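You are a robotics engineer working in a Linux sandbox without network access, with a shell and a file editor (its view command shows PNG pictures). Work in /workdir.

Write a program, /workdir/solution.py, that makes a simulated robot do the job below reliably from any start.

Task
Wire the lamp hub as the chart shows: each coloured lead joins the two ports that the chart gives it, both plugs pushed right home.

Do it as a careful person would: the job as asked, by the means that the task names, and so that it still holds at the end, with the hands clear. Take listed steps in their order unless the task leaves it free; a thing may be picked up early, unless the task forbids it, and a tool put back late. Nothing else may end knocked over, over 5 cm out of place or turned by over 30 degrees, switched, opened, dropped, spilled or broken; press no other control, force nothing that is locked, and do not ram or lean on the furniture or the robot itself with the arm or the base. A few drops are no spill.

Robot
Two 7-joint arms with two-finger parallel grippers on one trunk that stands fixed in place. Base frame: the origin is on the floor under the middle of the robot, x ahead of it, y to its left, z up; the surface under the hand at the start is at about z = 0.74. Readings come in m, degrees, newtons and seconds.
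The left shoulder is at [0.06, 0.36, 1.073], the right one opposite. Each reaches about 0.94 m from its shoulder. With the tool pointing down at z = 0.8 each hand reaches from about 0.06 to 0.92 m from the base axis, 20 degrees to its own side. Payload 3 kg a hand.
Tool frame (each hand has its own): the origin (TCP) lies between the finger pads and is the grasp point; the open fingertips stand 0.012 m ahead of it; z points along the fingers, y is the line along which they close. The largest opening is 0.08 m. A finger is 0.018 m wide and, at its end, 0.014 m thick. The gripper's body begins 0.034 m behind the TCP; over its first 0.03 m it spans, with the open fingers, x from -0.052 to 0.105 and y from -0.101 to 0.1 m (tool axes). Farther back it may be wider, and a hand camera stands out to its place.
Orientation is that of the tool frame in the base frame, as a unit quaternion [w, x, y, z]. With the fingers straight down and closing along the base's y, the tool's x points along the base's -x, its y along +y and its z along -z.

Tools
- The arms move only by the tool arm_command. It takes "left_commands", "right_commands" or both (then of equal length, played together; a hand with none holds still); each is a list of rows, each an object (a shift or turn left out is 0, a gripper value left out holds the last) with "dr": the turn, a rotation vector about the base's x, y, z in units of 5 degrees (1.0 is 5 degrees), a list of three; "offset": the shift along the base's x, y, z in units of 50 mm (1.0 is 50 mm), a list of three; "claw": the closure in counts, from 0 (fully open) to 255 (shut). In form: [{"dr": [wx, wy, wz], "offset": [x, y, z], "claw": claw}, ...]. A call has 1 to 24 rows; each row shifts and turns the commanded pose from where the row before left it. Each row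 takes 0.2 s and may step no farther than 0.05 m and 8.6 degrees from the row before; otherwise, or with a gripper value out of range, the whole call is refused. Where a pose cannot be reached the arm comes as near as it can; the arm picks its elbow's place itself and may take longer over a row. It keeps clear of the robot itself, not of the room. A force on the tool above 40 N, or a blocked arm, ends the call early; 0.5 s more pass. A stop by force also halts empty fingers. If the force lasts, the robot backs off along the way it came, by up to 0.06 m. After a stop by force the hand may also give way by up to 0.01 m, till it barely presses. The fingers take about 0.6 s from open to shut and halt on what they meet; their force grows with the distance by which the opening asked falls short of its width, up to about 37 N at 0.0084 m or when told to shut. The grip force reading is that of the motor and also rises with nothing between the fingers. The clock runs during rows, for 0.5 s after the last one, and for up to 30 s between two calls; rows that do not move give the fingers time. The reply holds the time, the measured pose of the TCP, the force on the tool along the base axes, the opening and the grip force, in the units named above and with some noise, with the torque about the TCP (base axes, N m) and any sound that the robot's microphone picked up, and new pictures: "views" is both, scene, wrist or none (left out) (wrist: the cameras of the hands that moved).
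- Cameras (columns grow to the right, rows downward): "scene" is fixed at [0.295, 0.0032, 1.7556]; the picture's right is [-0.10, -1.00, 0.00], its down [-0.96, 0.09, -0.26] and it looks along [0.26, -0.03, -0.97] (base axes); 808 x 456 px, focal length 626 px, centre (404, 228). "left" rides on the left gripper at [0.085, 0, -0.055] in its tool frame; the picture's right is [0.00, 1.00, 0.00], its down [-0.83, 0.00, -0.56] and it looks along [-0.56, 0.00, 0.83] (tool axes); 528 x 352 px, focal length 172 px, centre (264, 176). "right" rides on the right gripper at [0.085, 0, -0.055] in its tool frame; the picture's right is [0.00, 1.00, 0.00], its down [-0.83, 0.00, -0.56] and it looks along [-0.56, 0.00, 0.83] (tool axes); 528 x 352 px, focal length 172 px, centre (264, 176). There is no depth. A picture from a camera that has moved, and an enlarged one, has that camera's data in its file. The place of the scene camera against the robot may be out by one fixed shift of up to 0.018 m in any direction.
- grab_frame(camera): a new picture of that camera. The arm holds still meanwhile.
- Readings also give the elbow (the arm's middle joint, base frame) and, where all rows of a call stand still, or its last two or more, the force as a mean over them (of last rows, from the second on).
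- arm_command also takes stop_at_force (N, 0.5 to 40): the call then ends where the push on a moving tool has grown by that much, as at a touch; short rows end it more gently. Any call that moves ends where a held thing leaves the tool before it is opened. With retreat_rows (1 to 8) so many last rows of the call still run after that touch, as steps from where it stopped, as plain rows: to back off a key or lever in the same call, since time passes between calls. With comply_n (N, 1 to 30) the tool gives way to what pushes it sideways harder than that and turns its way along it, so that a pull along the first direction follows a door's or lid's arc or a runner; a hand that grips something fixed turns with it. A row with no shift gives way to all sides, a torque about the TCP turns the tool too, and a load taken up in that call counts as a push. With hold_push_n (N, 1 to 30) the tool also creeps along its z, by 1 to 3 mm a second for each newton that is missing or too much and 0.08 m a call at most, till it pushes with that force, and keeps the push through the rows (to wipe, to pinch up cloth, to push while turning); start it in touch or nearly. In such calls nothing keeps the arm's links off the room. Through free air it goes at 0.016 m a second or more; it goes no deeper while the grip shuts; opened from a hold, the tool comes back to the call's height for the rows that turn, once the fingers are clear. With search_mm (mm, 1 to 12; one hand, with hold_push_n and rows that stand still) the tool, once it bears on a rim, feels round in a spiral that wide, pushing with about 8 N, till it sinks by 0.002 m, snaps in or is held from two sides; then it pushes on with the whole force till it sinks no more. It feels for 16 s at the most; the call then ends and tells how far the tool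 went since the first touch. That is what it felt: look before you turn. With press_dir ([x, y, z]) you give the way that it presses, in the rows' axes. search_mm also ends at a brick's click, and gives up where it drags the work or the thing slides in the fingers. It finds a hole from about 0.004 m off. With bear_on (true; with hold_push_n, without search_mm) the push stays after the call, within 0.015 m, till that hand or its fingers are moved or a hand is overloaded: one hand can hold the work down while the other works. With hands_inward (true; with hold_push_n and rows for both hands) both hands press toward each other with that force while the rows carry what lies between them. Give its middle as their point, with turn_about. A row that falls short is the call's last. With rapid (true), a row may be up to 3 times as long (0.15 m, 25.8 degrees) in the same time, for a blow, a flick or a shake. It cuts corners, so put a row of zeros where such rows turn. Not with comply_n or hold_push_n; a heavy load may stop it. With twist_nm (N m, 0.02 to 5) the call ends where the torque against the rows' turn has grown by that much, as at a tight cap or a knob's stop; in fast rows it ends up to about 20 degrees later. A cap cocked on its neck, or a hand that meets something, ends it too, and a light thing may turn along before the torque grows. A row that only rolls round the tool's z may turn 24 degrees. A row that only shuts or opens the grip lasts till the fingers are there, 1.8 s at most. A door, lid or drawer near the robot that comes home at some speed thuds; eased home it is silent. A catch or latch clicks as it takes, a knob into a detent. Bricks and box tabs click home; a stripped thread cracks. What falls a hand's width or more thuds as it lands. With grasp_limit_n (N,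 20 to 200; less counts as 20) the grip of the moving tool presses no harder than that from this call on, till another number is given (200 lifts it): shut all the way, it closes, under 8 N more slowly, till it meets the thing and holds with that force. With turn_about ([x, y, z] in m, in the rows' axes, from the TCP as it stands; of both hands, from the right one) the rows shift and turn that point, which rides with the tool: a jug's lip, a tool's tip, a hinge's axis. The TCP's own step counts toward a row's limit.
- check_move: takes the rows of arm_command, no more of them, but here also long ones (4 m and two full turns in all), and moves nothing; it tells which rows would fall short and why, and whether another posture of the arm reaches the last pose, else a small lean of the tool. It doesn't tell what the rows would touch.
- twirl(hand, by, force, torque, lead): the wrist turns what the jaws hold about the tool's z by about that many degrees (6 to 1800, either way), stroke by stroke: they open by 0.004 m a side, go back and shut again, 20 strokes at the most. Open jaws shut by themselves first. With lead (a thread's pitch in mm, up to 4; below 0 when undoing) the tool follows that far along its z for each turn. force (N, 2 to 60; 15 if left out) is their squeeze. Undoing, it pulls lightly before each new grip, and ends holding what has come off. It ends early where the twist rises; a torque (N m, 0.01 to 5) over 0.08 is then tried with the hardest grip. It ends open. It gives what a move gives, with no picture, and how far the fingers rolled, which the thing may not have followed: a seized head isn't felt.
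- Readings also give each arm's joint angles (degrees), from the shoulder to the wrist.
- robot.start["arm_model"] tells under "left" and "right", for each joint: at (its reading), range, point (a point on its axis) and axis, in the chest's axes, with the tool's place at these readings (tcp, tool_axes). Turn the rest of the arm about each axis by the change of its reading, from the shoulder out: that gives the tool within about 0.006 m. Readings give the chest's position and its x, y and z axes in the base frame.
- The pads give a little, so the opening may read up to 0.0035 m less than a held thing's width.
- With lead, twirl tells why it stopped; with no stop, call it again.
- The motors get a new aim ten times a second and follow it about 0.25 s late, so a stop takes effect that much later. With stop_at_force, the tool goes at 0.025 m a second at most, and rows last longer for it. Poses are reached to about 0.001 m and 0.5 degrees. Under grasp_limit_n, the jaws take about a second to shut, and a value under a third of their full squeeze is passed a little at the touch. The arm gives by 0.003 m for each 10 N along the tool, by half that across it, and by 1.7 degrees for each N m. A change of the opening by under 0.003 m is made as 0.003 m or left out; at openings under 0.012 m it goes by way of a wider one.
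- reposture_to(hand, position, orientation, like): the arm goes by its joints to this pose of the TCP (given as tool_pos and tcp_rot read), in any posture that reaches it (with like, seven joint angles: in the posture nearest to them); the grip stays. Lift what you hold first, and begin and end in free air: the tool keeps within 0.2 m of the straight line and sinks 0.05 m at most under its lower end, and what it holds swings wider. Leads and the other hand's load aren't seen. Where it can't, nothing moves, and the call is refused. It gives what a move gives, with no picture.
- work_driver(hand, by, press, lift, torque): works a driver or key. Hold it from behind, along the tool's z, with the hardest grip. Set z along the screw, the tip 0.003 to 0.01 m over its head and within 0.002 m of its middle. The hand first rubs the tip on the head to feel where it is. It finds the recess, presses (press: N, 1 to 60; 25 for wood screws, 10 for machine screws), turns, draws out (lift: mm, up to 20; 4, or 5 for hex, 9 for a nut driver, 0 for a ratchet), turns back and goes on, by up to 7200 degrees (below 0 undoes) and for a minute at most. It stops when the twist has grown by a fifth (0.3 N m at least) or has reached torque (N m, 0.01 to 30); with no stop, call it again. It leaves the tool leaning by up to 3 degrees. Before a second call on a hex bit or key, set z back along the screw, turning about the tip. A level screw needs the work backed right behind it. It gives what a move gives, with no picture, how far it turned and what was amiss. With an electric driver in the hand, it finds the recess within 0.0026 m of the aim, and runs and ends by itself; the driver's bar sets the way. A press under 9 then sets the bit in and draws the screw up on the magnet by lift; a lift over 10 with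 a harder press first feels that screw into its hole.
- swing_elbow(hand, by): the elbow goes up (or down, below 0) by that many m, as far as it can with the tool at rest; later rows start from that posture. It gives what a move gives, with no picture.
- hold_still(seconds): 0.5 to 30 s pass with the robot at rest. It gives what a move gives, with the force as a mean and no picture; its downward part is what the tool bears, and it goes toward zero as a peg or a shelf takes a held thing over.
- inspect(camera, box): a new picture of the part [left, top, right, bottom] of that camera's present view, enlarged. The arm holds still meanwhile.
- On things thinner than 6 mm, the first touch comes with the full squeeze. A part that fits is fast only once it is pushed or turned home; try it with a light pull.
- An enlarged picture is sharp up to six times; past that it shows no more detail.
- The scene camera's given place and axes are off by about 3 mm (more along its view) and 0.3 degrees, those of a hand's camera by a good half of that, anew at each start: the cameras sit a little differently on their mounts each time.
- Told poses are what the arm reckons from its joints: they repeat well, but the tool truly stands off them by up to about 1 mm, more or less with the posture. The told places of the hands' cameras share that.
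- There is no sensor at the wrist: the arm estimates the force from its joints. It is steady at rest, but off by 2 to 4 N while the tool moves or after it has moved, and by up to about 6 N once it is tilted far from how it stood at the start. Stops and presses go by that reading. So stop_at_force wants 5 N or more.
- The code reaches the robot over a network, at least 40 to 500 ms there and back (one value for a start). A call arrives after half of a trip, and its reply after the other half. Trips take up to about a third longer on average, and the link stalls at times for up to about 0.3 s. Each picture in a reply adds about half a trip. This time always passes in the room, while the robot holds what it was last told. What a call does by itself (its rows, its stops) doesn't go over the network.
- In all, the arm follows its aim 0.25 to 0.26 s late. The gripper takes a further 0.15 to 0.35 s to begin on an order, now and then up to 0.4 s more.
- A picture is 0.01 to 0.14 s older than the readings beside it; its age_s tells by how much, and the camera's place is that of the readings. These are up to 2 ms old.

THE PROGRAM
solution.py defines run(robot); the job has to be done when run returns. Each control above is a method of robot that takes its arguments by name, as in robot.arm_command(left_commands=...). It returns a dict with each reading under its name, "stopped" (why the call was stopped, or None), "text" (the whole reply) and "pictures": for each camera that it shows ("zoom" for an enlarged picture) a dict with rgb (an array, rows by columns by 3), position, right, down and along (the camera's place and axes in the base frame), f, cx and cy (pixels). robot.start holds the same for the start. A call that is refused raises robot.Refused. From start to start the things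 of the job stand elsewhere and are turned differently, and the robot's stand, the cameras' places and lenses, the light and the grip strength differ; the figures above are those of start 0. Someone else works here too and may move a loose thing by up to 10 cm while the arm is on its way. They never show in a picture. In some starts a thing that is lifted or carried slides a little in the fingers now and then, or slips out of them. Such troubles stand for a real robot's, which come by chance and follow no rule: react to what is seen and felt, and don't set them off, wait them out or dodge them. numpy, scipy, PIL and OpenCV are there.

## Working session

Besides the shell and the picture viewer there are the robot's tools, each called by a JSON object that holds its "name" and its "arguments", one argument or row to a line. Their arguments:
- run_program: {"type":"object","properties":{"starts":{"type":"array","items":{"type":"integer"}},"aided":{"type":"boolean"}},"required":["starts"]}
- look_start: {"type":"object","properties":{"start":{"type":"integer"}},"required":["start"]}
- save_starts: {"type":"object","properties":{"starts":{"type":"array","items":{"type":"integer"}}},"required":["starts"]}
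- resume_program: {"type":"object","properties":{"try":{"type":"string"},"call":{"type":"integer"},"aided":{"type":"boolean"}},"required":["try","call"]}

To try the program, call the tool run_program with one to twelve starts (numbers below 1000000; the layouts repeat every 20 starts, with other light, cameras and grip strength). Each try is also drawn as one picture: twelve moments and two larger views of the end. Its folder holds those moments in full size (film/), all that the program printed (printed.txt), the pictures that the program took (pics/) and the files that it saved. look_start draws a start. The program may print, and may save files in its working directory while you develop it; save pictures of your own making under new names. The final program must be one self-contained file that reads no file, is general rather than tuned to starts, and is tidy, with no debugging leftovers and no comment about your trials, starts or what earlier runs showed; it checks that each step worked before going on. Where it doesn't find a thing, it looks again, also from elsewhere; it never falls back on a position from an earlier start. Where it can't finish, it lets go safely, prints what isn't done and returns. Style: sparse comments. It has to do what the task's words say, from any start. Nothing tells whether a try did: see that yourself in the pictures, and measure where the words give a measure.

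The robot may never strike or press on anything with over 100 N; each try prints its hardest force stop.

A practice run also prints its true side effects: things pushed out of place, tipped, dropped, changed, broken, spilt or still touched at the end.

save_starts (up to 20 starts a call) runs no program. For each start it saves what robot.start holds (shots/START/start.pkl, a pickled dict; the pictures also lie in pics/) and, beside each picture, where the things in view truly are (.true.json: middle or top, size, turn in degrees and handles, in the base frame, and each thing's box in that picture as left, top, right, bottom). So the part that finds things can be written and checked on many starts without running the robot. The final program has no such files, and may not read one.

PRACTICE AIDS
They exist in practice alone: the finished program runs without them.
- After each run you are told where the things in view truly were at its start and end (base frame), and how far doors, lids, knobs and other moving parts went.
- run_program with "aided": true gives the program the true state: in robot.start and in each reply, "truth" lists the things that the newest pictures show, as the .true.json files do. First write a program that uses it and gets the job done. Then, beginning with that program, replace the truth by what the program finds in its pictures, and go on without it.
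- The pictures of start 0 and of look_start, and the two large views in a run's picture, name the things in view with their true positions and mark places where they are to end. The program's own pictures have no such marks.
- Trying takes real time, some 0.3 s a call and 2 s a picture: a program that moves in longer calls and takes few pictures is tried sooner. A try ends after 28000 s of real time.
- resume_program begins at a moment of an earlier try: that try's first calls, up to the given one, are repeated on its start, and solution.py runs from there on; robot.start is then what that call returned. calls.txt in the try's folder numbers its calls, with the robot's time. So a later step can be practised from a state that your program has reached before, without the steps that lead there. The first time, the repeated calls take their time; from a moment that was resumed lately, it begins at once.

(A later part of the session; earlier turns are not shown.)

```bash
cd /workdir && cat src/2_arms.py src/3_plan.py
```

```text
# The hand. BODY holds the lowest corners of its housing, in the tool frame.
TIP, FINGER_WIDTH, FINGER_THICKNESS, FINGER_FLARE, WIDEST = 0.012, 0.018, 0.014, 0.012, 0.08
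BODY = np.array([[x, y, -0.034] for x in (-0.021, 0.021) for y in (-0.095, 0.095)]
                + [[0.0, y, -0.034] for y in (-0.102, 0.102)] + [[-0.052, y, -0.043] for y in (-0.012, 0.012)])


class Setback(Exception):
    """A step did not work out."""


def hand_turn(yaw=0.0, pitch=0.0):
    """Fingers down with the camera behind them; pitch swings the fingers forward."""
    return Rotation.from_euler('yz', [180.0 - pitch, yaw], degrees=True)


class Arm:
    """One arm, with the pose that it was last told and what has been learnt about its camera."""

    def __init__(self, robot, side):
        self.robot, self.side, self.sign = robot, side, 1 if side == 'left' else -1
        self.shoulder = np.array([0.06, 0.36 * self.sign, 0.0])
        self.reply, self.sounds = robot.start, ''
        self.aim, self.turn = self.position, self.rotation
        self.bearing = False
        self.camera = View(robot.start['pictures'][side])
        self.mount = self.to_tool(self.camera.eye), self.rotation.inv().apply(self.camera.axes)
        self.grey = np.ones(3)
        self.ports = None
        self.floor = None
        self.seen_floor = None
        self.seen_middle = None
        self.troubles = []

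    @property
    def position(self):
        return np.array(self.reply[self.side + '_tool_pos'], float)

    @property
    def rotation(self):
        return Rotation.from_quat(np.roll(self.reply[self.side + '_tcp_rot'], -1))

    @property
    def force(self):
        return np.array(self.reply[self.side + '_contact_force'], float)

    @property
    def tension(self):
        return np.linalg.norm(self.force[:2])

    @property
    def width(self):
        return float(self.reply[self.side + '_width'])

    def rest(self):
        """Take the pose where the hand is for the pose it was told."""
        self.aim, self.turn = self.position, self.rotation

    def to_tool(self, points):
        return (points - self.position) @ self.rotation.as_matrix()

    def to_base(self, points):
        return self.position + points @ self.rotation.as_matrix().T

    def strain(self, points):
        """Zero where the downward hand works with ease, rising toward the ends of its reach."""
        radius = np.linalg.norm((points - self.shoulder)[..., :2], axis=-1)
        cost = np.maximum(0.42 - radius, 0) / 0.04 + np.maximum(radius - 0.76, 0) / 0.015
        return np.where((radius > 0.28) & (radius < 0.81), cost, np.inf)

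    def trouble(self, points):
        """The strain, and more at the places where this arm has failed before."""
        return self.strain(points) + sum(1.5 * (np.linalg.norm(points - place, axis=-1) < 0.025) for place in self.troubles)

    @contextlib.contextmanager
    def blaming(self, place):
        """Remember this place if a step there fails."""
        self.troubles.append(place)
        yield
        self.troubles.pop()

    def yaw_range(self, point):
        bearing = angles(point * [1, 1, 0] - self.shoulder)[0]
        return (bearing - 140, bearing + 105) if self.sign > 0 else (bearing - 105, bearing + 140)

    def within_reach(self, point):
        out = (point - self.shoulder) * [1, 1, 0]
        return point - unit(out) * max(np.linalg.norm(out) - 0.79, 0.0)

    def send(self, rows, **options):
        for first in range(0, len(rows), 24):
            self.reply = self.robot.arm_command(**{self.side + '_commands': rows[first:first + 24]}, **options)
            self.sounds += ' '.join(line for line in self.reply['text'].splitlines() if 'heard' in line)
            log_move(self, options)  #D
            if self.reply['stopped']:
                self.rest()
                return False
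        return True

    def go(self, *stops, turn=None, step=0.04, opening=None, **options):
        """Move through the stops, turning on the way to the last. False if the call was cut short."""
        rows, start, turn = [], self.aim, self.turn if turn is None else turn
        for k, stop in enumerate(stops):
            spin = (turn * self.turn.inv()).as_rotvec(degrees=True) * (k == len(stops) - 1)
            count = int(max(np.linalg.norm(stop - start) / step, np.linalg.norm(spin) / 7.0)) + 1
            rows += [{'offset': ((stop - start) / count / 0.05).tolist(), 'dr': (spin / count / 5).tolist()}] * count
            start = stop
        if opening is not None:
            rows[0] = {**rows[0], 'claw': round(255 * (1 - opening / WIDEST))}
        self.aim, self.turn = start, turn
        return self.send(rows, **options)

    def reach(self, *stops, turn=None, **options):
        """Like go, but see that the hand gets there."""
        turn = self.turn if turn is None else turn
        for path in (stops, stops[-1:]):
            if not self.go(*path, turn=turn, **options):
                raise Setback(f'the {self.side} hand was stopped: {self.reply["stopped"]}')
            if np.linalg.norm(self.position - self.aim) < 0.004 and (self.rotation * turn.inv()).magnitude() < 0.05:
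                return
            self.rest()
        raise Setback(f'the {self.side} hand fell short')

    def unwind(self):
        """Bring the arm back to the posture it began in, before its joints wander to their ends."""
        first, now = (list(reply[self.side + '_joint angles']) for reply in (self.robot.start, self.reply))
        if abs(now[2] - first[2]) > 15:
            with contextlib.suppress(self.robot.Refused):
                self.reply = self.robot.reposture_to(hand=self.side, position=self.aim.tolist(), like=first,
                                                     orientation=np.roll(self.turn.as_quat(), 1).tolist())
                log('unwound', self.side, np.round(now), np.round(self.reply[self.side + '_joint angles']), self.position - self.aim)  #D
                if self.reply['stopped']:
                    self.rest()

    def grip(self, opening):
        self.send([{'claw': round(255 * (1 - opening / WIDEST))}])

    def look(self, points):
        """A picture enlarged on these points."""
        self.camera.eye, self.camera.axes = self.to_base(self.mount[0]), self.rotation.apply(self.mount[1])
        pixels, size = self.camera.project(points), np.array(self.camera.hidden.shape[::-1])
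        low, high = np.clip(pixels.min(0), 0, size - 40), np.clip(pixels.max(0), 40, size)
        box = [int(v) for v in np.r_[low, np.maximum(high, low + 40)]]
        return View(self.robot.inspect(camera=self.side, box=box)['pictures']['zoom'])

    def hide_fingers(self, view):
        for sign in (-1, 1):
            across = sign * (self.width / 2 + np.array([-0.001, FINGER_THICKNESS + 0.002]))
            view.hide(self.to_base(np.r_[grid([-0.01, 0.01], across, [TIP + 0.001, -0.01]),
                                         grid([-0.015, 0.015], [across[0], sign * 0.07], [-0.034])]))
        return view


class Hub:
    """The row of ports. A place on the board is u to the left of its middle and d in front of it."""

    def __init__(self, ports):
        self.origin = ports.mean(0) * [1, 1, 0]
        self.left = unit((ports[0] - ports[-1]) * [1, 1, 0])
        self.into = np.cross(self.left, UP)
        self.yaw = angles(self.into)[0]
        self.ports, self.places = ports, self.u(ports)

    def u(self, points):
        return (points - self.origin) @ self.left

    def d(self, points):
        return (self.origin - points) @ self.into

    def point(self, u, d, z):
        return self.points([u], [d], [z])[0]

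    def points(self, us, ds, zs):
        return self.origin + grid(us, ds, zs) @ np.array([self.left, -self.into, UP])

    def moved(self, points, u, d, turn):
        """Where these points go when the hub slides and turns about its middle."""
        return self.point(u, d, 0.0) + Rotation.from_euler('z', turn, degrees=True).apply(points - self.origin)


class Lettering:
    """The box tops as first seen, by which the hub is found again when it has slid."""

    SEARCH = ((0.003, 40, np.arange(-24, 25, 1.5)), (0.001, 5, np.linspace(-1, 1, 9)), (0.0003, 5, np.linspace(-0.2, 0.2, 9)))

    def __init__(self, hub, views, level, ports):
        self.hub, self.level, self.ports, self.move = hub, level, ports, np.zeros(3)
        self.first = [[self.flatten(view, self.move, cell, 0) for view in views] for cell, _, _ in self.SEARCH]

    def flatten(self, view, move, cell, margin):
        """The fine detail of a picture, laid flat on the box tops and some cells beyond."""
        us = np.arange(-margin, (np.ptp(self.hub.places) + 0.06) / cell + margin) * cell + self.hub.places[-1] - 0.03
        ds = np.arange(-margin, 0.066 / cell + margin) * cell - 0.06
        points = self.hub.moved(self.hub.points(us, ds, [self.level]), *move)
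        pixels = view.project(points).reshape(len(us), len(ds), 2).astype(np.float32)
        per_mm = view.focal / view.depth(points.mean(0)) / 1000
        blur = max(0.8, 700 * cell * per_mm)
        grey = np.log(view.rgb.mean(2) + 10)
        detail = np.tanh(12 * (cv2.GaussianBlur(grey, (0, 0), blur) - cv2.GaussianBlur(grey, (0, 0), 2.5 * blur)))
        detail[cv2.dilate(view.hidden, disc(5 * blur)) > 0] = 0
        return cv2.remap(detail, pixels[..., 0], pixels[..., 1], cv2.INTER_LINEAR)

    def follow(self, views):
        """Where the ports are now."""
        move = np.zeros(3)
        for (cell, margin, turns), first in zip(self.SEARCH, self.first):
            scores = np.mean([[cv2.matchTemplate(self.flatten(view, move + [0, 0, turn], cell, margin), then,
                                                 cv2.TM_CCORR_NORMED) for turn in turns]
                              for view, then in zip(views, first)], 0)
            k, row, column = np.unravel_index(scores.argmax(), scores.shape)
            move[2] += turns[k]
            move[:2] += cell * Rotation.from_euler('z', move[2], degrees=True).apply([row - margin, column - margin, 0])[:2]
        log('hub at', move * [1e3, 1e3, 1], 'score %.2f' % scores.max())  #D
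        if scores.max() < 0.3:
            raise Setback('the hub was not found again')
        if abs(move[0] - self.move[0]) < 0.0015:
            move[0] = self.move[0]
        self.move = move
        return [self.hub.moved(ports, *move) for ports in self.ports]


@dataclass
class Grasp:
    """A way to take a lead's end: by its 'cord', by its 'barrel', or 'firm', which is fit for pushing it in."""
    position: np.ndarray
    yaw: float
    pitch: float
    opening: float
    kind: str


@dataclass
class Load:
    """A plug in the hand: its barrel's middle and its direction, in the tool frame."""
    colour: str
    middle: np.ndarray
    axis: np.ndarray
    kind: str

    def pose(self, arm):
        return np.r_[arm.to_base(self.middle), angles(arm.rotation.apply(self.axis))]

    def hand_pose(self, middle, yaw):
        """Where the hand has to be for the plug to lie level there."""
        twist, tilt = angles(hand_turn().apply(self.axis))
        turn = hand_turn(yaw - twist, -tilt if self.kind == 'firm' else 0.0)
        return middle - turn.apply(self.middle), turn


BOX_HEIGHT = 0.067
LONGEST_SPAN = 0.33


def excess(value, scale):
    return (np.maximum(value, 0) / scale) ** 2


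def wiring_order(hub, takes, plugs):
    """The leads in the order in which those already wired cover the rest least."""
    ports = {colour: hub.places[[c == colour for c in takes]] for colour in plugs}
    cover = dict.fromkeys(itertools.permutations(plugs, 2), 0.0)
    for over, under in cover:
        for pose, goal in zip(plugs[under], ports[under]):
            u = hub.u(pose[:3])
            inside = np.clip(1 + min(ports[over][0] - u, u - ports[over][1]) / 0.03, 0, 1)
            cover[over, under] += inside * (0.3 + abs(goal - u))
    return min(itertools.permutations(plugs), key=lambda order: sum(map(cover.get, itertools.combinations(order, 2))))


class Room:
    """What it costs to lay a plug down at each place on the board: most near other leads."""

    def __init__(self, hub, views, floor, ignored=None):
        us, ds = np.arange(hub.places[-1] - 0.1, hub.places[0] + 0.1, 0.002), np.arange(0.07, 0.32, 0.002)
        points = hub.points(us, ds, floor + np.arange(0.003, 0.05, 0.004)).reshape(len(us), len(ds), -1, 3)
        labels = np.array([view.label_at(points) for view in views])
        lead, unseen = (labels >= 0) & (labels != ignored), labels == HIDDEN
        taken = (lead.any(0) & (lead | unseen).all(0)).any(-1) | (lead.any(0) | unseen.all(0))[..., 0]
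        clearance = ndimage.distance_transform_edt(~(taken & (ds < 0.27))) * 0.002
        behind = np.minimum(np.roll(clearance, -20, 1), np.roll(clearance, -35, 1))
        cost = excess(0.034 - clearance, 0.009) + excess(0.06 - clearance, 0.03) + excess(0.025 - behind, 0.015)
        inner = np.s_[20:-20, 24:-39]
        self.points, self.cost = points[..., 0, :][inner], (cost + excess(ds - 0.19, 0.05))[inner]

    def best(self, extra_cost):
        return self.points[np.unravel_index((self.cost + extra_cost(self.points)).argmin(), self.cost.shape)]

    def spots(self):
        """The best place in each strip from the hub to the front, and its cost."""
        strips = [np.s_[first:first + 15] for first in range(0, len(self.cost), 15)]
        best = [np.unravel_index(self.cost[strip].argmin(), self.cost[strip].shape) for strip in strips]
        return (np.array([self.points[strip][at] for strip, at in zip(strips, best)]),
                np.array([self.cost[strip][at] for strip, at in zip(strips, best)]))


def holding_costs(hub, helper, port):
    """For the box top over each port: how ill it serves the helper to hold the hub while that port is plugged."""
    apart = (hub.places - hub.places[port]) * helper.sign
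    return np.where(apart > 0.245, apart / 0.3 + helper.strain(hub.ports - 0.04 * hub.into), np.inf)


def rank_moves(hub, arms, ends, ports, room):
    """Every next move for one lead as (cost, end, arm, target), cheapest first.

    Its loose ends come first, one for each of its open ports. A target is a port's number or a free
    spot, where the other arm can take over or the cord is given slack. Moving one end turns and
    shoves the other, the more so the farther apart they are."""
    spots, spot_costs = room.spots()
    nodes = [np.r_[[end], spots, hub.ports[ports] - BARREL / 2 * hub.into] for end in ends]
    lying = np.arange(len(nodes[0])) <= len(spots)
    arrival = [np.r_[np.inf, 1 + spot_costs, [min(holding_costs(hub, helper, port).min() - 0.8, 6) for port in ports]]
               for helper in arms[::-1]]
    costs = []
    for end, (own, other) in enumerate([nodes, nodes[::-1]]):
        strain = np.array([arm.trouble(own) for arm in arms])
        way = np.linalg.norm(own[:, None] - own, axis=-1)
        possible = lying[:, None] & ~(lying & (way < 0.04)) & (end < len(ports))
        step = np.where(possible, 1 + way + strain[:, :, None] + (strain + arrival)[:, None], np.inf)
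        span = np.linalg.norm((own[:, None] - other)[..., :2], axis=-1)
        shove = excess(span - 0.2, 0.08) + excess(0.1 - span, 0.025) + 0.8 * (hub.d(other) > 0.09)
        pull = lying * (len(ports) > 1) * shove + excess(span + 0.012 * lying[:, None] - LONGEST_SPAN, 0.008)
        side = hub.u(own)[:, None] > hub.u(other)
        costs.append(step[..., None] + pull + 0.3 * (side[:, None] != side))

    rest = np.full((len(lying),) * 2, np.inf)
    rest[([-1, -2], [-2, -1]) if len(ports) > 1 else (-1, 0)] = 0
    for _ in range(10):
        rest = np.minimum(rest, np.minimum((costs[0] + rest).min((0, 2)), (costs[1] + rest.T).min((0, 2)).T))
    moves = [(costs[end][k, 0, j, 0] + (rest.T if end else rest)[j, 0], end, arm, target)
             for end in (0, 1) for k, arm in enumerate(arms) for j, target in enumerate([*spots, *ports], 1)]
    return sorted((move for move in moves if np.isfinite(move[0])), key=lambda move: move[0])


def clears_boxes(hub, position, turn, floor):
    corners = position + turn.apply(BODY)
    low = corners[:, 2] < floor + BOX_HEIGHT + 0.003
    return hub.d(position) > 0.03 and (hub.d(corners[low]) > 0.004).all()


def crowding(hub, points, tip, yaw, pitch, opening):
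    """How badly the fingers run into these points on their way down to tip.

    They come down shut and open just above their goal, so a cord that hangs higher is pushed
    aside, as far as it can bend that near to its port."""
    offsets = points - tip
    rise = offsets[:, 2]
    along, across = offsets @ heading(yaw), np.abs(offsets @ heading(yaw + 90))
    along = np.maximum(along, -along - np.maximum(rise, 0) * np.tan(np.radians(pitch)))
    spread = opening / 2 + FINGER_FLARE * np.clip(rise / 0.036, 0, 1)
    spread -= (rise > 0.021) * np.clip(1.3 * (hub.d(points) - BARREL - RELIEF), 0, spread)
    inside = np.minimum(FINGER_WIDTH / 2 - along, FINGER_THICKNESS + spread - across)
    return 5 * (np.clip(inside[rise > -0.004] / 0.003 + 0.9, 0, 1) ** 2).sum()


def choose_grasp(hub, arm, plug, points, own, failed):
    """The grasp that keeps the fingers clearest of the other leads, seen as points; own marks this lead's."""
    axis, cord = heading(plug[3], plug[4]), follow_cord(plug, points[own])
    spine = np.array([plug[:3] + s * axis for s in np.arange(-BARREL / 2 - RELIEF - 0.006, BARREL / 2, 0.002)]
                     + [place for place, _ in cord])
    tip = plug[:3] + (BARREL + PIN) / 2 * axis
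    mine = own & (np.linalg.norm((points[:, None] - spine)[..., :2], axis=-1).min(1) < RADIUS + 0.003)
    points = points[~mine & (np.linalg.norm(points - tip, axis=1) > PIN / 2)]

    holds = [(plug[:3] + s * axis, plug[3], RADIUS, cost)
             for s, cost in ((-0.002, 0), (0.001, 1), (-0.005, 0.5), (-0.008, 3), (-0.011, 9))]
    holds += [(place, angles(ahead)[0], 0.002, 28 + k) for k, (place, ahead) in enumerate(cord[:-1]) if k > 0]
    gaps = [0.005] if arm.seen_middle is None else [0.005, 0.0025]
    best, lowest = None, np.inf
    raised = points[points[:, 2] > arm.seen_floor + 0.007]
    for (centre, yaw, radius, cost), twist, flip, (lean, above_cords) in itertools.product(
            holds, (0, 8, -8, 15, -15, 22, -22, 35, -35), (0, 180), ((0, False), (15, False), (0, True))):
        if above_cords and radius < RADIUS:
            continue
        rise, least = centre[2] - arm.seen_floor, 0.0038 if above_cords else 0.0014 if radius == RADIUS else 0.001
        fit = not flip and abs(twist) < 25 and -25 < plug[4] < 20 and rise - least > 0.003
        kind = 'cord' if radius < RADIUS else 'firm' if fit else 'barrel'
        yaw, pitch = wrap(yaw + twist + flip), lean + (kind == 'firm') * np.clip(plug[4], 0, 15)
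        turn = hand_turn(yaw, pitch)
        fingers = turn.apply(UP)
        height = max(rise - 0.007, least + FINGER_WIDTH / 2 * np.sin(np.radians(pitch)))
        tip = centre + fingers * (height - rise) / fingers[2]
        position = tip - TIP * fingers + (arm.floor - arm.seen_floor) * UP
        cost += 6 * (twist / 22) ** 2 + lean / 5 + 18 * (kind == 'barrel') + 3 * (bool(flip) + above_cords)
        cost += sum(30 for other in failed if np.linalg.norm(other - position) < 0.012)
        low, high = arm.yaw_range(position)
        if cost > lowest or not low < yaw < high or not clears_boxes(hub, position, turn, arm.floor):
            continue
        half = (radius + FINGER_WIDTH / 2 * np.sin(np.radians(abs(twist)))) / np.cos(np.radians(twist))
        lowest_edge = tip - FINGER_WIDTH / 2 * np.sin(np.radians(pitch)) * UP
        for left, right in itertools.product(gaps, repeat=2):
            shift, opening = (left - right) / 2 * heading(yaw + 90), 2 * half + left + right
            total = cost + (0.01 - left - right) / 0.002
            total += crowding(hub, raised if above_cords else points, lowest_edge + shift, yaw, pitch, opening)
            if total < lowest:
                best, lowest = Grasp(position + shift, yaw, pitch, opening, kind), total
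    log('grasp', best, 'cost %.1f' % lowest, 'cord', len(cord), 'd %.3f' % hub.d(plug[:3]))  #D
    if best is None:
        raise Setback('there is no room to take a plug')
    return best
```

```bash
cd /workdir && cat src/4_job.py
```

```text
TIME_LIMIT = 7000


class Job:
    def __init__(self, robot):
        self.robot = robot
        self.arms = [Arm(robot, side) for side in ('left', 'right')]
        self.floor = 0.75
        self.hub = self.takes = self.lettering = self.room = None
        self.filled, self.snapped, self.home = set(), set(), set()
        self.failed_grasps, self.false_plugs = [], []

    def travel(self, arm, position, turn=hand_turn(), opening=None):
        """Move the empty hand through free air, rising first if it is low."""
        clear = self.floor + 0.095
        if arm.aim[2] < clear - 0.005:
            arm.go(np.r_[arm.aim[:2], clear])
        arm.reach(position, turn=turn, opening=opening)

    def park(self, arm):
        spot = np.array([0.42, 0.55 * arm.sign, self.floor + 0.25])
        if np.linalg.norm(arm.aim - spot) > 0.01:
            self.travel(arm, spot)

    def other(self, arm):
        return self.arms[arm is self.arms[0]]

    def take_turn(self, arm):
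        self.park(self.other(arm))

    def label(self, arm, view, distance, plugs_hidden=False):
        """Tell the leads in a picture by their colours, leaving out the hub."""
        hub = self.hub
        view.hide(hub.points(hub.places[[0, -1]] + [0.04, -0.04], [0.009, -0.06], self.floor + np.array([0, BOX_HEIGHT])))
        for port in self.filled if plugs_hidden else ():
            view.hide(hub.ports[port] + grid([-BARREL - RELIEF, 0], [-0.009, 0.009], [-0.008, 0.008]))
        return view.classify(arm.grey, distance)

    def view(self, arm, points):
        """A labelled picture of the board around these points."""
        view = arm.hide_fingers(arm.look(points))
        return self.label(arm, view, view.depth(points.mean(0)))

    # Getting to know the board

    def find_board(self):
        """Guess the row of ports from the row of plugs that lies before it."""
        for x in (0.45, 0.56, 0.38):
            plugs = []
            for arm in self.arms:
                self.travel(arm, np.array([x, 0.2 * arm.sign, self.floor + 0.27]), opening=0.0)
            for arm in self.arms:
                view = arm.look(arm.position * [1, 1, 0] + grid([-0.1, 0.28], [-0.3, 0.3], [self.floor]))
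                grey = mat_grey(view, self.floor)
                if grey is None:
                    break
                arm.grey = grey
                view.classify(grey, 0.36)
                plugs += [pose for colour in HUES for score, pose in spot_plugs(view, colour, self.floor + RADIUS)
                          if score > 0.85 and abs(wrap(pose[3])) < 25]
            else:
                plugs = np.array(plugs).reshape(-1, 5)
                log('board plugs', len(plugs))  #D
                if len(plugs) >= 8:
                    x = np.median(plugs[:, 0])
                    y = plugs[np.abs(plugs[:, 0] - x) < 0.03, 1]
                    return Hub(np.array([[x + 0.06, y.max(), 0.0], [x + 0.06, y.min(), 0.0]]))
        raise Setback('the leads were not found')

    def scan_ports(self, arm, rough, shift):
        self.take_turn(arm)
        views = []
        for k, u in enumerate(arm.sign * (np.linspace(0.3, -0.02, 5) + shift)):
            d, z = (0.06, 0.15) if k % 2 else (0.0, 0.13)
            self.travel(arm, arm.within_reach(rough.point(u, d, self.floor + z)))
            view = arm.look(rough.points([u - 0.14, u + 0.14], [-0.02, 0.07], [self.floor + 0.03]))
            views.append(arm.hide_fingers(view))
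        return find_holes(views, self.floor)

    def find_ports(self):
        """Each arm keeps the ports as its own camera sees them, so that the camera's error cancels."""
        rough = self.find_board()
        seen = [np.zeros((0, 3)) for _ in self.arms]
        for shift in (0.0, 0.04, -0.04):
            seen = [merged(holes, self.scan_ports(arm, rough, shift)) for arm, holes in zip(self.arms, seen)]
            ports = merged(*seen)
            gaps = [np.linalg.norm(ports[:, None] - holes, axis=-1) for holes in seen]
            known = [gap.min(1, initial=1.0) < 0.012 for gap in gaps]
            log('holes', [len(h) for h in seen], len(ports))  #D
            if len(ports) == 2 * len(COLOURS) and (known[0] & known[1]).any():
                break
        else:
            raise Setback('the ports were not all found')
        left, right = [holes[gap.argmin(1)] for holes, gap in zip(seen, gaps)]
        apart = (left - right)[known[0] & known[1]].mean(0)
        self.arms[0].ports = np.where(known[0][:, None], left, right + apart)
        self.arms[1].ports = np.where(known[1][:, None], right, left - apart)
        self.hub, self.lettering = Hub((self.arms[0].ports + self.arms[1].ports) / 2), None
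        log('hub', self.hub.origin, self.hub.yaw, 'apart', apart, self.hub.places)  #D

    def find_wiring(self):
        hub = self.hub
        for (d, height, pitch), arm in itertools.product(((0.05, 0.25, 42), (0.09, 0.3, 35), (0.04, 0.2, 50)),
                                                         self.arms[::-1]):
            self.take_turn(arm)
            self.travel(arm, hub.point(0.0, d, self.floor + height), hand_turn(hub.yaw, pitch))
            view = arm.look(arm.to_base(grid([0.085, -0.07], [-0.115, 0.115], [0.1])))
            self.takes = read_chart(view.classify(arm.grey, 0.3), hub.places)
            log('chart', self.takes)  #D
            if self.takes:
                return
        raise Setback('the chart could not be read')

    def feel_floor(self, arm):
        """Touch a bare place on the board with shut fingers."""
        self.take_turn(arm)
        spots, costs = self.room.spots()
        for spot in spots[np.argsort(costs + arm.strain(spots) + 3 * np.abs(self.hub.u(spots) - 0.12 * arm.sign))[:3]]:
            self.travel(arm, np.r_[spot[:2], self.floor + 0.095], opening=0.0)
            arm.go(np.r_[spot[:2], self.floor + TIP + 0.02])
            touched = not arm.go(np.r_[spot[:2], self.floor + TIP - 0.015], step=0.002, stop_at_force=6)
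            level = arm.position[2] - TIP
            log('floor', arm.side, spot, touched, level)  #D
            arm.go(arm.aim + 0.03 * UP)
            if touched and level < self.floor + 0.015:
                arm.floor, arm.seen_floor = level, level + 0.004
                return
        raise Setback('the board was not felt')

    def overview(self, attempt=0):
        """Both halves of the board from above, from other places at each attempt."""
        u, d, height = ((0.2, 0.18, 0.25), (0.17, 0.08, 0.22), (0.27, 0.14, 0.2))[attempt % 3]
        for _ in range(3):
            for arm in sorted(self.arms, key=lambda arm: arm.sign * self.hub.u(arm.aim)):
                self.travel(arm, self.hub.point(u * arm.sign, d, self.floor + height), opening=0.0)
                arm.unwind()
            areas = [self.hub.points(u * arm.sign + np.array([-0.27, 0.27]), [0.0, 0.32], [self.floor]) for arm in self.arms]
            views = [arm.hide_fingers(arm.look(area)) for arm, area in zip(self.arms, areas)]
            if self.follow_hub(views) < 0.01:
                break
        return [self.label(arm, view, view.depth(area.mean(0)), True) for arm, view, area in zip(self.arms, views, areas)]

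    def follow_hub(self, views):
        """Move the ports along with the hub, which slides easily. Returns how far they went."""
        if self.lettering is None:
            self.lettering = Lettering(self.hub, views, self.floor + BOX_HEIGHT, [arm.ports for arm in self.arms])
            return 0.0
        before = self.hub.ports
        self.arms[0].ports, self.arms[1].ports = self.lettering.follow(views)
        self.hub = Hub((self.arms[0].ports + self.arms[1].ports) / 2)
        return np.linalg.norm(self.hub.ports - before, axis=1).max()

    def open_ports(self, colour):
        return [port for port, wanted in enumerate(self.takes) if wanted == colour and port not in self.filled]

    def loose_plugs(self, views, colour):
        """The likeliest poses of this lead's unplugged ends, from left to right."""
        found = []
        for view in views:
            for score, pose in spot_plugs(view, colour, self.floor + RADIUS):
                u, d = abs(self.hub.u(pose[:3])) - self.hub.places[0], self.hub.d(pose[:3])
                doubt = sum(c == colour and np.linalg.norm(p - pose[:3]) < 0.012 for c, p in self.false_plugs)
                if u < 0.16 and 0.012 < d < 0.34:
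                    found.append((score - 0.15 * (doubt + (u > 0.11 or d < 0.035)) - 0.1 * view.depth(pose[:3]), pose))
        plugs = []
        for score, pose in sorted(found, key=lambda item: -item[0]):
            if score > 0.5 and all(np.linalg.norm(pose[:2] - other[:2]) > 0.016 for other in plugs):
                plugs.append(pose)
        log('loose', colour, [(round(s, 2), round(self.hub.u(p[:3]) * 1e3), round(self.hub.d(p[:3]) * 1e3), round(p[3])) for s, p in sorted(found, key=lambda item: -item[0])[:5]])  #D
        return sorted(plugs[:len(self.open_ports(colour))], key=lambda pose: -pose[1])

    # Handling a plug

    def study(self, arm, colour, rough):
        """Look at a plug from three sides. Returns its pose and the leads around it."""
        hub, views = self.hub, []
        centre = rough[:3] - 0.028 * heading(rough[3])
        for aside, ahead in ((0.05, 0.015), (-0.05, 0.015), (0.0, 0.07)):
            station = hub.point(hub.u(centre) + aside, max(hub.d(centre) - ahead, -0.04), self.floor + 0.1)
            self.travel(arm, arm.within_reach(station), opening=0.0)
            views.append(self.view(arm, centre + grid([-0.07, 0.07], [-0.07, 0.07], [0.0])))
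        plug = triangulate_plug(views, colour, rough, self.floor + RADIUS)
        log('study', colour, 'rough', rough, 'fit', plug)  #D
        if plug is None or hub.d(plug[:3]) < 0.035 and plug[2] > self.floor + 0.025:
            self.false_plugs.append((colour, rough[:3]))
            raise Setback(f'no loose {colour} plug was seen from close by')
        arm.seen_floor = np.clip(plug[2] - RADIUS, arm.floor - 0.004, arm.seen_floor)
        plug[4] *= abs(plug[4]) > 3
        return plug, carve(views, centre, self.floor)

    def pick(self, arm, colour, rough):
        plug, (points, labels) = self.study(arm, colour, rough)
        grasp = choose_grasp(self.hub, arm, plug, points, labels == COLOURS.index(colour), self.failed_grasps)
        self.failed_grasps.append(grasp.position)
        turn = hand_turn(grasp.yaw, grasp.pitch)
        self.travel(arm, np.r_[grasp.position[:2], self.floor + 0.095], turn)
        arm.reach(grasp.position + 0.05 * UP, stop_at_force=10)

        now = plug
        if grasp.kind != 'cord':
            view = self.view(arm, plug[:3] + grid([-0.045, 0.045], [-0.045, 0.045], [0.0]))
            now, share = fit_plug([view], colour, plug, [0.004, 0.004, 0.0001, 5, 0.1])
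            log('last look', (now - plug) * [1e3, 1e3, 1e3, 1, 1], 'share %.2f' % share)  #D
            if share < 0.35 or abs(now[3] - plug[3]) > 6:
                raise Setback(f'the {colour} plug has moved')
        position = grasp.position + (now - plug)[:3] - turn.apply([0.0, arm.seen_middle or 0.0, 0.0])
        aim = position + (arm.aim - arm.position) * [1, 1, 0]

        arm.reach(aim + 0.03 * UP, aim + 0.014 * UP, stop_at_force=9)
        arm.grip(grasp.opening)
        kind = grasp.kind
        if not arm.go(aim, step=0.0025, stop_at_force=10) or arm.force[2] > 7:
            short = arm.position[2] - position[2]
            hold = now[2] - arm.seen_floor - (arm.position[2] - TIP - arm.floor)
            if short > 0.001 and (kind == 'cord' or hold < 0.0007):
                raise Setback(f'the fingers met something beside the {colour} plug')
            kind = 'barrel' if short > 0.001 and hold < 0.003 else kind
            arm.go(arm.aim + 0.0004 * UP)
            if arm.force[2] > 7:
                arm.go(arm.aim + 0.001 * UP)
        load = Load(colour, arm.to_tool(now[:3]), arm.rotation.inv().apply(heading(now[3], now[4])), kind)
        arm.grip(0.0)
        log('gripped', arm.width, load, 'z %.4f' % (arm.position[2] - position[2]))  #D
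        if not 0.001 < arm.width < 0.0107:
            self.let_go(arm)
            raise Setback(f'the fingers did not shut on the {colour} plug alone')
        if kind == 'firm' and arm.width > 0.0085:
            load.middle[1], load.axis = arm.seen_middle or 0.0, unit(load.axis * [1, 0, 1])
        elif kind == 'firm':
            load.kind = 'barrel'
        return load

    def carry(self, arm, load, position, turn):
        """Lift the plug backward, out from under any cord, and bring it over that position."""
        hub, high, held = self.hub, self.floor + 0.1, arm.width
        back = arm.aim - 0.03 * unit(arm.rotation.apply(load.axis) * [1, 1, 0])
        above = hub.point(hub.u(back), max(hub.d(back), 0.09), high)
        beyond = hub.point(hub.u(position), max(hub.d(position), 0.09), high)
        way_back = [(arm.aim + 0.002 * UP, arm.turn)]
        for stops, spin in (([arm.aim + 0.008 * UP, above], arm.turn), ([beyond], turn), ([position], turn)):
            for path in (stops, stops[-1:], stops[-1:]):
                arrived = arm.go(*path, turn=spin, stop_at_force=8)
                if arm.width < 0.5 * held:
                    raise Setback(f'the {load.colour} plug slipped out of the fingers')
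                if arrived or arm.tension > 6:
                    break
            if not arrived or arm.tension > 6:
                for place, posed in way_back[::-1]:
                    arm.go(place, turn=posed, stop_at_force=14)
                self.let_go(arm)
                raise Setback(f'the {load.colour} lead is caught')
            way_back.append((arm.aim, arm.turn))

    def lay_down(self, arm, load, spot, yaw):
        """Lay the plug on the board tail first, so that its cord lies straight."""
        hand_yaw = angles(load.hand_pose(spot, yaw)[1].apply([-1, 0, 0]))[0]
        yaw += np.clip(hand_yaw, *arm.yaw_range(spot)) - hand_yaw
        position, turn = load.hand_pose(spot, yaw)
        position[2] = arm.floor + TIP + 0.003
        self.carry(arm, load, position + 0.02 * heading(yaw) + 0.04 * UP, turn)
        arm.go(position + 0.008 * UP, position, step=0.003, stop_at_force=7)
        self.let_go(arm)

    def drag_clear(self, arm, load):
        """Draw the plug by its cord, low over the board, to a freer place close by."""
        hub, plug = self.hub, arm.to_base(load.middle)
        back = unit((arm.position - plug) * [1, 1, 0])

        def extra_cost(points):
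            way = (points - plug) * [1, 1, 0]
            cramped = hub.d(arm.position + way) < min(hub.d(arm.position), 0.11)
            return (((np.linalg.norm(way, axis=-1) - 0.06) / 0.025) ** 2 + 4 * (1 - unit(way) @ back)
                    + 100 * cramped + np.minimum(arm.strain(arm.position + way), 50))
        way = (self.room.best(extra_cost) - plug) * [1, 1, 0]
        log('drag', way * 1e3)  #D
        low = np.r_[arm.aim[:2], max(arm.aim[2], arm.floor + TIP + 0.008)]
        if not arm.go(low, low + way, step=0.01, stop_at_force=8) and arm.tension > 5:
            arm.go(arm.aim - 0.01 * unit(way))
        self.let_go(arm)

    def let_go(self, arm):
        """Open and rise, giving way to any cord that still hangs on a finger."""
        arm.grip(max(0.02, arm.width + 0.008))
        arm.go(arm.aim + 0.02 * UP, np.r_[arm.aim[:2], max(self.floor + 0.095, arm.aim[2] + 0.02)], step=0.02)
        for _ in range(5):
            if arm.tension < 5.5:
                break
            log('NOTE hooked', arm.force)  #D
            arm.go(arm.aim + 0.015 * (UP + unit(arm.force * [1, 1, 0])))

    def check_load(self, arm, load):
        """See whether the plug has slid in the fingers, and if so, how it sits now."""
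        if arm.width < 0.005:
            raise Setback(f'the {load.colour} plug slipped out of the fingers')
        expected = load.pose(arm)
        view = arm.look(expected[:3] + grid([-0.035, 0.035], [-0.02, 0.02], [0.0])).classify(arm.grey, 0.1)

        def beside_pads(points):
            x, y, _ = np.moveaxis(arm.to_tool(points), -1, 0)
            return (x > FINGER_WIDTH / 2 + 0.0005) | (np.abs(y - load.middle[1]) < 0.0035)
        view.shows, view.labels[:] = beside_pads, COLOURS.index(load.colour)
        fits = [fit_plug([view], load.colour, expected, [0.003, 0.002, 0.001, 1, 8], np.r_[slide * self.hub.into, 0, tilt])
                for slide in (0, 0.003, -0.003, 0.007, -0.007) for tilt in (0, -10, 10)]
        pose, share = max(fits, key=lambda fit: fit[1] - np.abs(fit[0] - expected) @ [20, 20, 20, 0.005, 0.005])
        change = pose[:3] - expected[:3]
        slid = abs(change @ unit(np.cross(expected[:3] - view.eye, self.hub.left))) > 0.0012 or abs(pose[4] - expected[4]) > 2
        log('in hand', (pose - expected) * [1e3, 1e3, 1e3, 1, 1], 'share %.2f' % share, 'SLID' * bool(slid), 'w', arm.width)  #D
        keep('held', view=view.picture, expected=expected, position=arm.position, rotation=arm.rotation.as_quat(), grey=arm.grey, colour=load.colour, middle=load.middle)  #D
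        if share > 0.8 and slid:
            load.middle, load.axis = arm.to_tool(pose[:3]), arm.rotation.inv().apply(heading(pose[3], pose[4]))
        if share > 0.6:
            arm.seen_middle = load.middle[1] = arm.to_tool(pose[:3])[1]

    # Plugging in

    def hold_hub(self, helper, port):
        """Press down on a box with the free hand, so that the hub does not slide away from the plug."""
        costs = holding_costs(self.hub, helper, port)
        if helper.bearing or np.isinf(costs.min()):
            return
        top = self.hub.point(self.hub.places[costs.argmin()], -0.022, self.floor + BOX_HEIGHT + TIP)
        self.travel(helper, top + 0.035 * UP, hand_turn(self.hub.yaw, 20), opening=0.014)
        helper.bearing = True
        helper.go(top + 0.008 * UP)
        if helper.go(top - 0.012 * UP, step=0.002, stop_at_force=7):
            raise Setback('the hub was not felt')
        for _ in range(3):
            helper.send([{}] * 4, hold_push_n=25, press_dir=[0, 0, -1], bear_on=True)
            log('holding at', self.hub.places[costs.argmin()], helper.position, helper.force)  #D
            if helper.force[2] > 12:
                break

    def release_hub(self):
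        for arm in self.arms:
            if arm.bearing:
                arm.bearing = False
                arm.go(arm.aim + 0.05 * UP)
                arm.rest()

    def gap(self, arm, load, port):
        return (arm.ports[port] - arm.to_base(load.middle + BARREL / 2 * load.axis)) @ self.hub.into

    def push_home(self, arm, load, port):
        """Push on in small steps, yielding to side loads, until the plug snaps in or goes no farther."""
        into = self.hub.into
        trace = []  #D
        for _ in range(20):
            if 'snap' in arm.sounds or -arm.force @ into > 31 or self.gap(arm, load, port) < -0.005:
                break
            aside = np.clip(0.00018 * (arm.force - arm.force @ into * into), -0.0007, 0.0007)
            if not arm.go(arm.aim + 0.0012 * into + aside):
                break
            trace.append('%.1f/%.0f,%.0f,%.0f' % (1e3 * self.gap(arm, load, port), -arm.force @ into, arm.force[1], arm.force[2]))  #D
        log('push', arm.side, port, *trace, arm.sounds, 'w', arm.width)  #D
        if 'snap' in arm.sounds:
            self.snapped.add(port)
        arm.go(arm.aim + ((arm.position - arm.aim) @ into - 0.0003) * into)
        self.let_go(arm)

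    def plug_in(self, arm, load, port):
        into = self.hub.into
        ready = arm.ports[port] - (BARREL / 2 + PIN + 0.01) * into
        position, turn = load.hand_pose(ready, self.hub.yaw)
        self.carry(arm, load, position + 0.025 * UP - 0.01 * into, turn)
        self.hold_hub(self.other(arm), port)
        for attempt in range(3):
            arm.reach(position, turn=turn, stop_at_force=12)
            self.check_load(arm, load)
            position, turn = load.hand_pose(ready, self.hub.yaw)
            arm.reach(position, turn=turn, stop_at_force=12)
            mouth = arm.aim + arm.ports[port] - arm.to_base(load.middle + (BARREL / 2 + PIN) * load.axis)
            arm.sounds = ''
            arm.go(mouth - 0.005 * into, mouth + (PIN - 0.003) * into, step=0.003, stop_at_force=8)
            log('entered gap %.1f force' % (1e3 * self.gap(arm, load, port)), arm.force, arm.sounds)  #D
            if self.gap(arm, load, port) > PIN - 0.004:
                arm.send([{}] * 6, hold_push_n=10, search_mm=4, press_dir=into.tolist())
                arm.rest()
                log('searched gap %.1f force' % (1e3 * self.gap(arm, load, port)), arm.force, arm.sounds)  #D
            if self.gap(arm, load, port) < PIN - 0.004:
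                return self.push_home(arm, load, port)
            arm.go(arm.aim - 0.008 * into)
        raise Setback(f'the {load.colour} plug did not find its port')

    def seat_gap(self, arm, port):
        """How far the plug in this port stands proud, or None if no plug of the right colour is in it."""
        hub, colour = self.hub, self.takes[port]
        poses = np.array([np.r_[arm.ports[port] - (BARREL / 2 + gap) * hub.into + aside * hub.left, hub.yaw, 0.0]
                          for gap in np.arange(-0.007, PIN, 0.0005) for aside in np.linspace(-0.002, 0.002, 5)])
        for aside in (0.0, 0.04 * arm.sign):
            self.travel(arm, arm.within_reach(hub.point(hub.places[port] + aside, -0.035, self.floor + 0.1)))
            view = arm.look(arm.ports[port] + grid([-0.06, 0.02], [-0.03, 0.03], [0.0])).classify(arm.grey, 0.13, 0.92)
            view.shows = lambda points: colour != 'white' or hub.d(points) > 0.012
            scores = agreement([view], colour, poses, 0.001) + agreement([view], colour, poses, 0.0005)
            pose, share = fit_plug([view], colour, poses[scores.argmax()], [0.003, 0.001, 0.0002, 2, 1])
            gap = (arm.ports[port] - pose[:3]) @ hub.into - BARREL / 2
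            log('seated', arm.side, port, colour, 'gap %.2f' % (1e3 * gap), 'aside %.2f' % (1e3 * (pose[:3] - arm.ports[port]) @ hub.left), 'score %.2f share %.2f' % (scores.max(), share), 'snapped' * (port in self.snapped))  #D
            if scores.max() > 0.6 and share > 0.4:
                return gap
        return None

    def push_again(self, arm, port, gap):
        """Grip a plug that stands proud behind its barrel, where it cannot slide, and push it home."""
        hub, turn = self.hub, hand_turn(self.hub.yaw)
        middle = arm.ports[port] - (BARREL / 2 + gap) * hub.into
        position = middle - (BARREL + FINGER_WIDTH + 0.004) / 2 * hub.into + (TIP - 0.007 + arm.floor - arm.seen_floor) * UP
        position -= turn.apply([0.0, arm.seen_middle or 0.0, 0.0])
        self.hold_hub(self.other(arm), port)
        self.travel(arm, position + 0.05 * UP, turn, opening=0.018)
        arm.reach(position + (arm.aim - arm.position) * [1, 1, 0], step=0.01, stop_at_force=9)
        load = Load(self.takes[port], arm.to_tool(middle), turn.inv().apply(hub.into), 'firm')
        arm.grip(0.0)
        arm.sounds = ''
        self.push_home(arm, load, port)

    def check_port(self, arm, port):
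        """See whether the plug is in its port, and push it again until it has snapped home."""
        for attempt in range(3):
            gap = self.seat_gap(arm, port)
            if gap is None and port not in self.snapped:
                return self.filled.discard(port)
            self.filled.add(port)
            if port in self.snapped or attempt == 2:
                break
            self.push_again(arm, port, gap)

    def recover(self):
        """Put down whatever a hand holds and lift it clear."""
        self.release_hub()
        for arm in self.arms:
            if 0.001 < arm.width < 0.016 and arm.reply[arm.side + '_finger_force'] > 5 and self.room:
                arm.go(arm.aim - max(0.09 - self.hub.d(arm.aim), 0) * self.hub.into, stop_at_force=10)
                spot = self.room.best(lambda points: excess(np.linalg.norm((points - arm.aim)[..., :2], axis=-1), 0.04))
                arm.go(np.r_[spot[:2], max(arm.aim[2], self.floor + 0.06)], turn=hand_turn(self.hub.yaw), stop_at_force=10)
                arm.go(np.r_[arm.aim[:2], arm.floor + TIP + 0.004], step=0.01, stop_at_force=7)
                self.let_go(arm)
            elif arm.aim[2] < self.floor + 0.09:
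                self.let_go(arm)

    # The job

    def advance(self, colour, attempt):
        """Make one move toward wiring this lead."""
        views = self.overview(attempt)
        hub, ports = self.hub, self.open_ports(colour)
        log_plugs(self, views)  #D
        plugs = self.loose_plugs(views, colour)
        if len(plugs) < len(ports):
            raise Setback(f'a {colour} plug was not found')
        ends = [pose[:3] for pose in plugs] + [hub.ports[port] for port in self.filled if self.takes[port] == colour]
        self.room = Room(hub, views, self.floor, COLOURS.index(colour))
        moves = rank_moves(hub, self.arms, ends, ports, self.room)
        if not moves:
            raise Setback(f'the {colour} lead is out of reach')
        cost, end, arm, target = moves[0]
        log('MOVE', colour, (round(hub.u(ends[end]) * 1e3), round(hub.d(ends[end]) * 1e3), round(plugs[end][3])), arm.side, 'port %d' % target if np.isscalar(target) else (round(hub.u(target) * 1e3), round(hub.d(target) * 1e3)), 'cost %.1f' % cost)  #D

        self.take_turn(arm)
        with arm.blaming(ends[end]):
            load = self.pick(arm, colour, plugs[end])
        if load.kind == 'cord':
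            self.drag_clear(arm, load)
        elif np.isscalar(target) and load.kind == 'firm':
            with arm.blaming(hub.ports[target] - BARREL / 2 * hub.into):
                self.plug_in(arm, load, target)
                self.check_port(arm, target)
                self.release_hub()
                if target not in self.filled:
                    raise Setback(f'the {colour} plug did not stay in its port')
        else:
            if np.isscalar(target):
                arm.troubles.append(ends[end])
                target = self.room.best(lambda points: excess(np.linalg.norm(points - arm.aim, axis=-1), 0.1)
                                        + np.minimum(arm.trouble(points), 50))
            apart = hub.u(target) - hub.u(ends[1 - end])
            with arm.blaming(target):
                self.lay_down(arm, load, target, hub.yaw + np.clip(110 * (apart - np.clip(apart, -0.05, 0.05)), -30, 30))
        self.failed_grasps.pop()

    def wire(self, colour):
        attempt = 0
        for _ in range(14):
            if not self.open_ports(colour) or max(arm.reply['time'] for arm in self.arms) > TIME_LIMIT:
                return
            try:
                self.advance(colour, attempt)
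                attempt = 0
            except (Setback, self.robot.Refused) as setback:
                log('SETBACK', setback)  #D
                attempt += 1
                self.recover()
            if attempt == 4 and not self.filled:
                self.find_ports()

    def check_all(self, attempt):
        """Look at every port. A plug is home if it stands no prouder than its neighbours that snapped in."""
        self.overview(attempt)
        owners = [self.arms[int(place < 0)] for place in self.hub.places]
        gaps = {}
        for port, arm in enumerate(owners):
            self.take_turn(arm)
            gap = self.seat_gap(arm, port)
            if gap is not None:
                gaps[port] = gap
        self.filled = set(gaps)
        self.snapped &= self.filled
        level = {port: np.median([gaps[other] for other in sorted(self.snapped, key=lambda k: abs(k - port))[:5]] or [0])
                 for port in gaps}
        self.home = {port for port in gaps if gaps[port] < level[port] + 0.0022}
        log('home', sorted(self.home), 'proud', sorted(self.filled - self.home))  #D
        for port in sorted(self.filled - self.home):
            self.snapped.discard(port)
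            self.take_turn(owners[port])
            self.check_port(owners[port], port)
            self.release_hub()

    def work(self):
        self.find_ports()
        self.find_wiring()
        views = self.overview()
        self.room = Room(self.hub, views, self.floor)
        for arm in self.arms:
            self.feel_floor(arm)
        self.floor = np.mean([arm.floor for arm in self.arms])
        order = wiring_order(self.hub, self.takes, {colour: self.loose_plugs(views, colour) for colour in COLOURS})
        log('order', order)  #D
        for attempt in range(4):
            for colour in order:
                self.wire(colour)
            try:
                self.check_all(attempt)
            except (Setback, self.robot.Refused) as setback:
                log('SETBACK', setback)  #D
                self.recover()
            if len(self.home) == len(self.takes):
                break


def run(robot):
    robot = Spy(robot)  #D
    job = Job(robot)
    try:
        job.work()
    except (Setback, robot.Refused) as trouble:
        print(trouble)
        log('TROUBLE', trouble)  #D
        job.recover()
    for arm in job.arms:
        job.park(arm)
    undone = {colour for port, colour in enumerate(job.takes or COLOURS) if port not in job.home}
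    print('Not wired: ' + ', '.join(sorted(undone)) if undone else 'All leads are wired as the chart shows.')
    log('END', undone)  #D
```

```bash
cd /workdir && ls; ls runs | tail -15; ls dev; cat dev/dbg.py; cat dev/build.sh; cat dev/ed.py; cat dev/sum.py; nproc; free -g
```

```text
__pycache__
dev
old
pics
runs
shots
solution.py
src
start0
v
010_start112
010_start113
011_start11
012_start120
012_start121
012_start122
012_start123
012_start124
012_start125
012_start126
012_start127
012_start128
012_start129
012_start131
012_start132
base.py
build.sh
col.py
dbg.py
e1.py
e2.py
e3.py
e4.py
e5.py
ed.py
geo.py
lab.py
miss.py
mont.py
pic.py
raw.py
show.py
sum.py
t1.py
t10.py
t11.py
t12.py
t13.py
t14.py
t2.py
t3.py
t4.py
t5.py
t6.py
t7.py
t8.py
t9.py
top.py
x1.py


import pickle, traceback
np.set_printoptions(precision=4, suppress=True, linewidth=200)
LOG = open('log.txt', 'w')
STATE = {'n': 0, 't': 0.0}
TIME_CAP = 2200


class TimeUp(Exception):
    pass


def log(*a):
    print('[%d %.0f]' % (STATE['n'], STATE['t']), *[str(x).replace('np.float64', '').replace('array', '') for x in a], file=LOG, flush=True)


def keep(tag, **data):
    pickle.dump(data, open('k%04d_%s.pkl' % (STATE['n'], tag), 'wb'))


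def log_plugs(job, views):
    keep('state', ports=[a.ports for a in job.arms], hub=job.hub.ports, floor=job.floor, filled=job.filled, grey=[a.grey for a in job.arms],
         arms=[(a.floor, a.seen_floor, a.seen_middle) for a in job.arms], takes=job.takes, snapped=job.snapped)


def log_move(arm, options):
    extra = [l[:200] for l in arm.reply['text'].split('\n') if l and not l.startswith(('left_', 'right_', 'time', 'chest', 'left joints', 'right joints', 'stops so far')) and 'joints allow' not in l]
    log('   >', arm.side, options or '', 'at', arm.position, 'F', arm.force, 'w', arm.width, 'STOP' if arm.reply['stopped'] else '', extra or '')


class Spy:
    def __init__(self, robot):
        self._r, self.start, self.Refused = robot, robot.start, robot.Refused

    def __getattr__(self, name):
        def call(**kw):
            if STATE['t'] > TIME_CAP:
                raise TimeUp()
            reply = getattr(self._r, name)(**kw)
            STATE['n'] += 1
            STATE['t'] = reply.get('time', STATE['t'])
            return reply
        return call


_run = run


def run(robot):
    try:
        _run(robot)
    except TimeUp:
        log('TIME UP')
    except Exception:
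        log('CRASH', traceback.format_exc())
        raise
#!/bin/bash
cd /workdir
if [ "$1" = dbg ]; then cat src/*.py dev/dbg.py $2 > solution.py; else cat src/*.py | grep -v '#D$' > solution.py; fi
python -m py_compile solution.py && wc -l solution.py
def sub(p, old, new):
    p='/workdir/src/'+{'V':'1_vision.py','A':'2_arms.py','P':'3_plan.py','J':'4_job.py'}[p]
    s=open(p).read(); assert s.count(old)==1, (p, old, s.count(old)); open(p,'w').write(s.replace(old,new))
def between(p, start, end, new):
    p='/workdir/src/'+{'V':'1_vision.py','A':'2_arms.py','P':'3_plan.py','J':'4_job.py'}[p]
    s=open(p).read(); assert s.count(start)==1,(start,s.count(start)); a=s.index(start); b=s.index(end,a+1) if end else len(s); open(p,'w').write(s[:a]+new+s[b:])
# compact story of a run: python dev/sum.py RUN [from_call [to_call]]
import sys,re,glob
for R in sorted(glob.glob('/workdir/runs/'+sys.argv[1])):
    lo=int(sys.argv[2]) if len(sys.argv)>2 else 0; hi=int(sys.argv[3]) if len(sys.argv)>3 else 1e9
    print('=====',R[14:],end=''); hubat=''
    for l in open(R+'/log.txt'):
        m=re.match(r'\[(\d+) (\d+)\] (.*)',l)
        if not m: print(l,end=''); continue
        n,t,x=int(m[1]),m[2],m[3]
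        if not lo<=n<=hi: continue
        if 'passed its limit' in x: print(' !%sN@%d'%(re.search(r'limit at (\d+)',x)[1],n),end='')
        if x.startswith('   >'):
            h=re.findall(r'heard: ([^\'"]*)',x)
            if h and h!=['snap']: print(' <%s@%d>'%(h[0],n),end='')
            continue
        if x.startswith('MOVE'): print('\n%d'%n,re.sub(r' cost.*','',x[5:]).replace(', ',',').replace('left','L').replace('right','R').replace('port ','P'),end='')
        elif x.startswith('grasp'):
            k=re.search(r"kind='(\w+)'\) cost ([\d.]+)",x)
            if not k: print(' nograsp',end='')
            elif float(k[2])>3: print(' %s/%.0f'%(k[1],float(k[2])),end='')
        elif x.startswith('gripped'):
            k=re.search(r"kind='(\w+)'",x)[1]
            if k!='firm': print(' got-%s'%k,end='')
        elif x.startswith('in hand'):
            if 'SLID' in x or float(re.search(r'share ([\d.]+)',x)[1])<0.8: print(' {%s %s}'%(' '.join('%.0f'%float(v) for v in re.search(r'\[(.*?)\]',x)[1].split()),re.search(r'share ([\d.]+)',x)[1]),end='')
        elif x.startswith('entered'):
            g=float(x.split()[2])
            if g>9.9: print(' miss',end='')
        elif x.startswith('searched'): print(' search',end='')
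        elif x.startswith('push'):
            f=[int(v) for v in re.findall(r'/(-?\d+),',x)]
            print(' %dN%s'%(max(f or [0]),'' if 'snap' in x else '-NOSNAP'),end='')
        elif x.startswith('seated'):
            w=x.split(); print(' g%s:%.1f%s'%(w[2],float(w[5]),'' if float(w[9])>1 else '(s%s)'%w[9]),end='')
        elif x.startswith('holding'):
            if float(x.rstrip(']\n ').split()[-1].lstrip('['))<12: print(' nohold',end='')
        elif x.startswith('hub at'): hubat=x
        elif x.startswith('SETBACK'): print(' **%s@%d'%(x[8:70],n),end='')
        elif x.startswith(('home','END','TIME','CRASH','TROUBLE','NOTE')): print('\n%d %ss'%(n,t),x[:300].replace('[0, 1, 2, 3, 4, 5, 6, 7, 8, 9, 10, 11, 12, 13]','all'),end='')
    print(' ',hubat)
2
               total        used        free      shared  buff/cache   available
Mem:               3           0           3           0           0           3
Swap:              0           0           0
```

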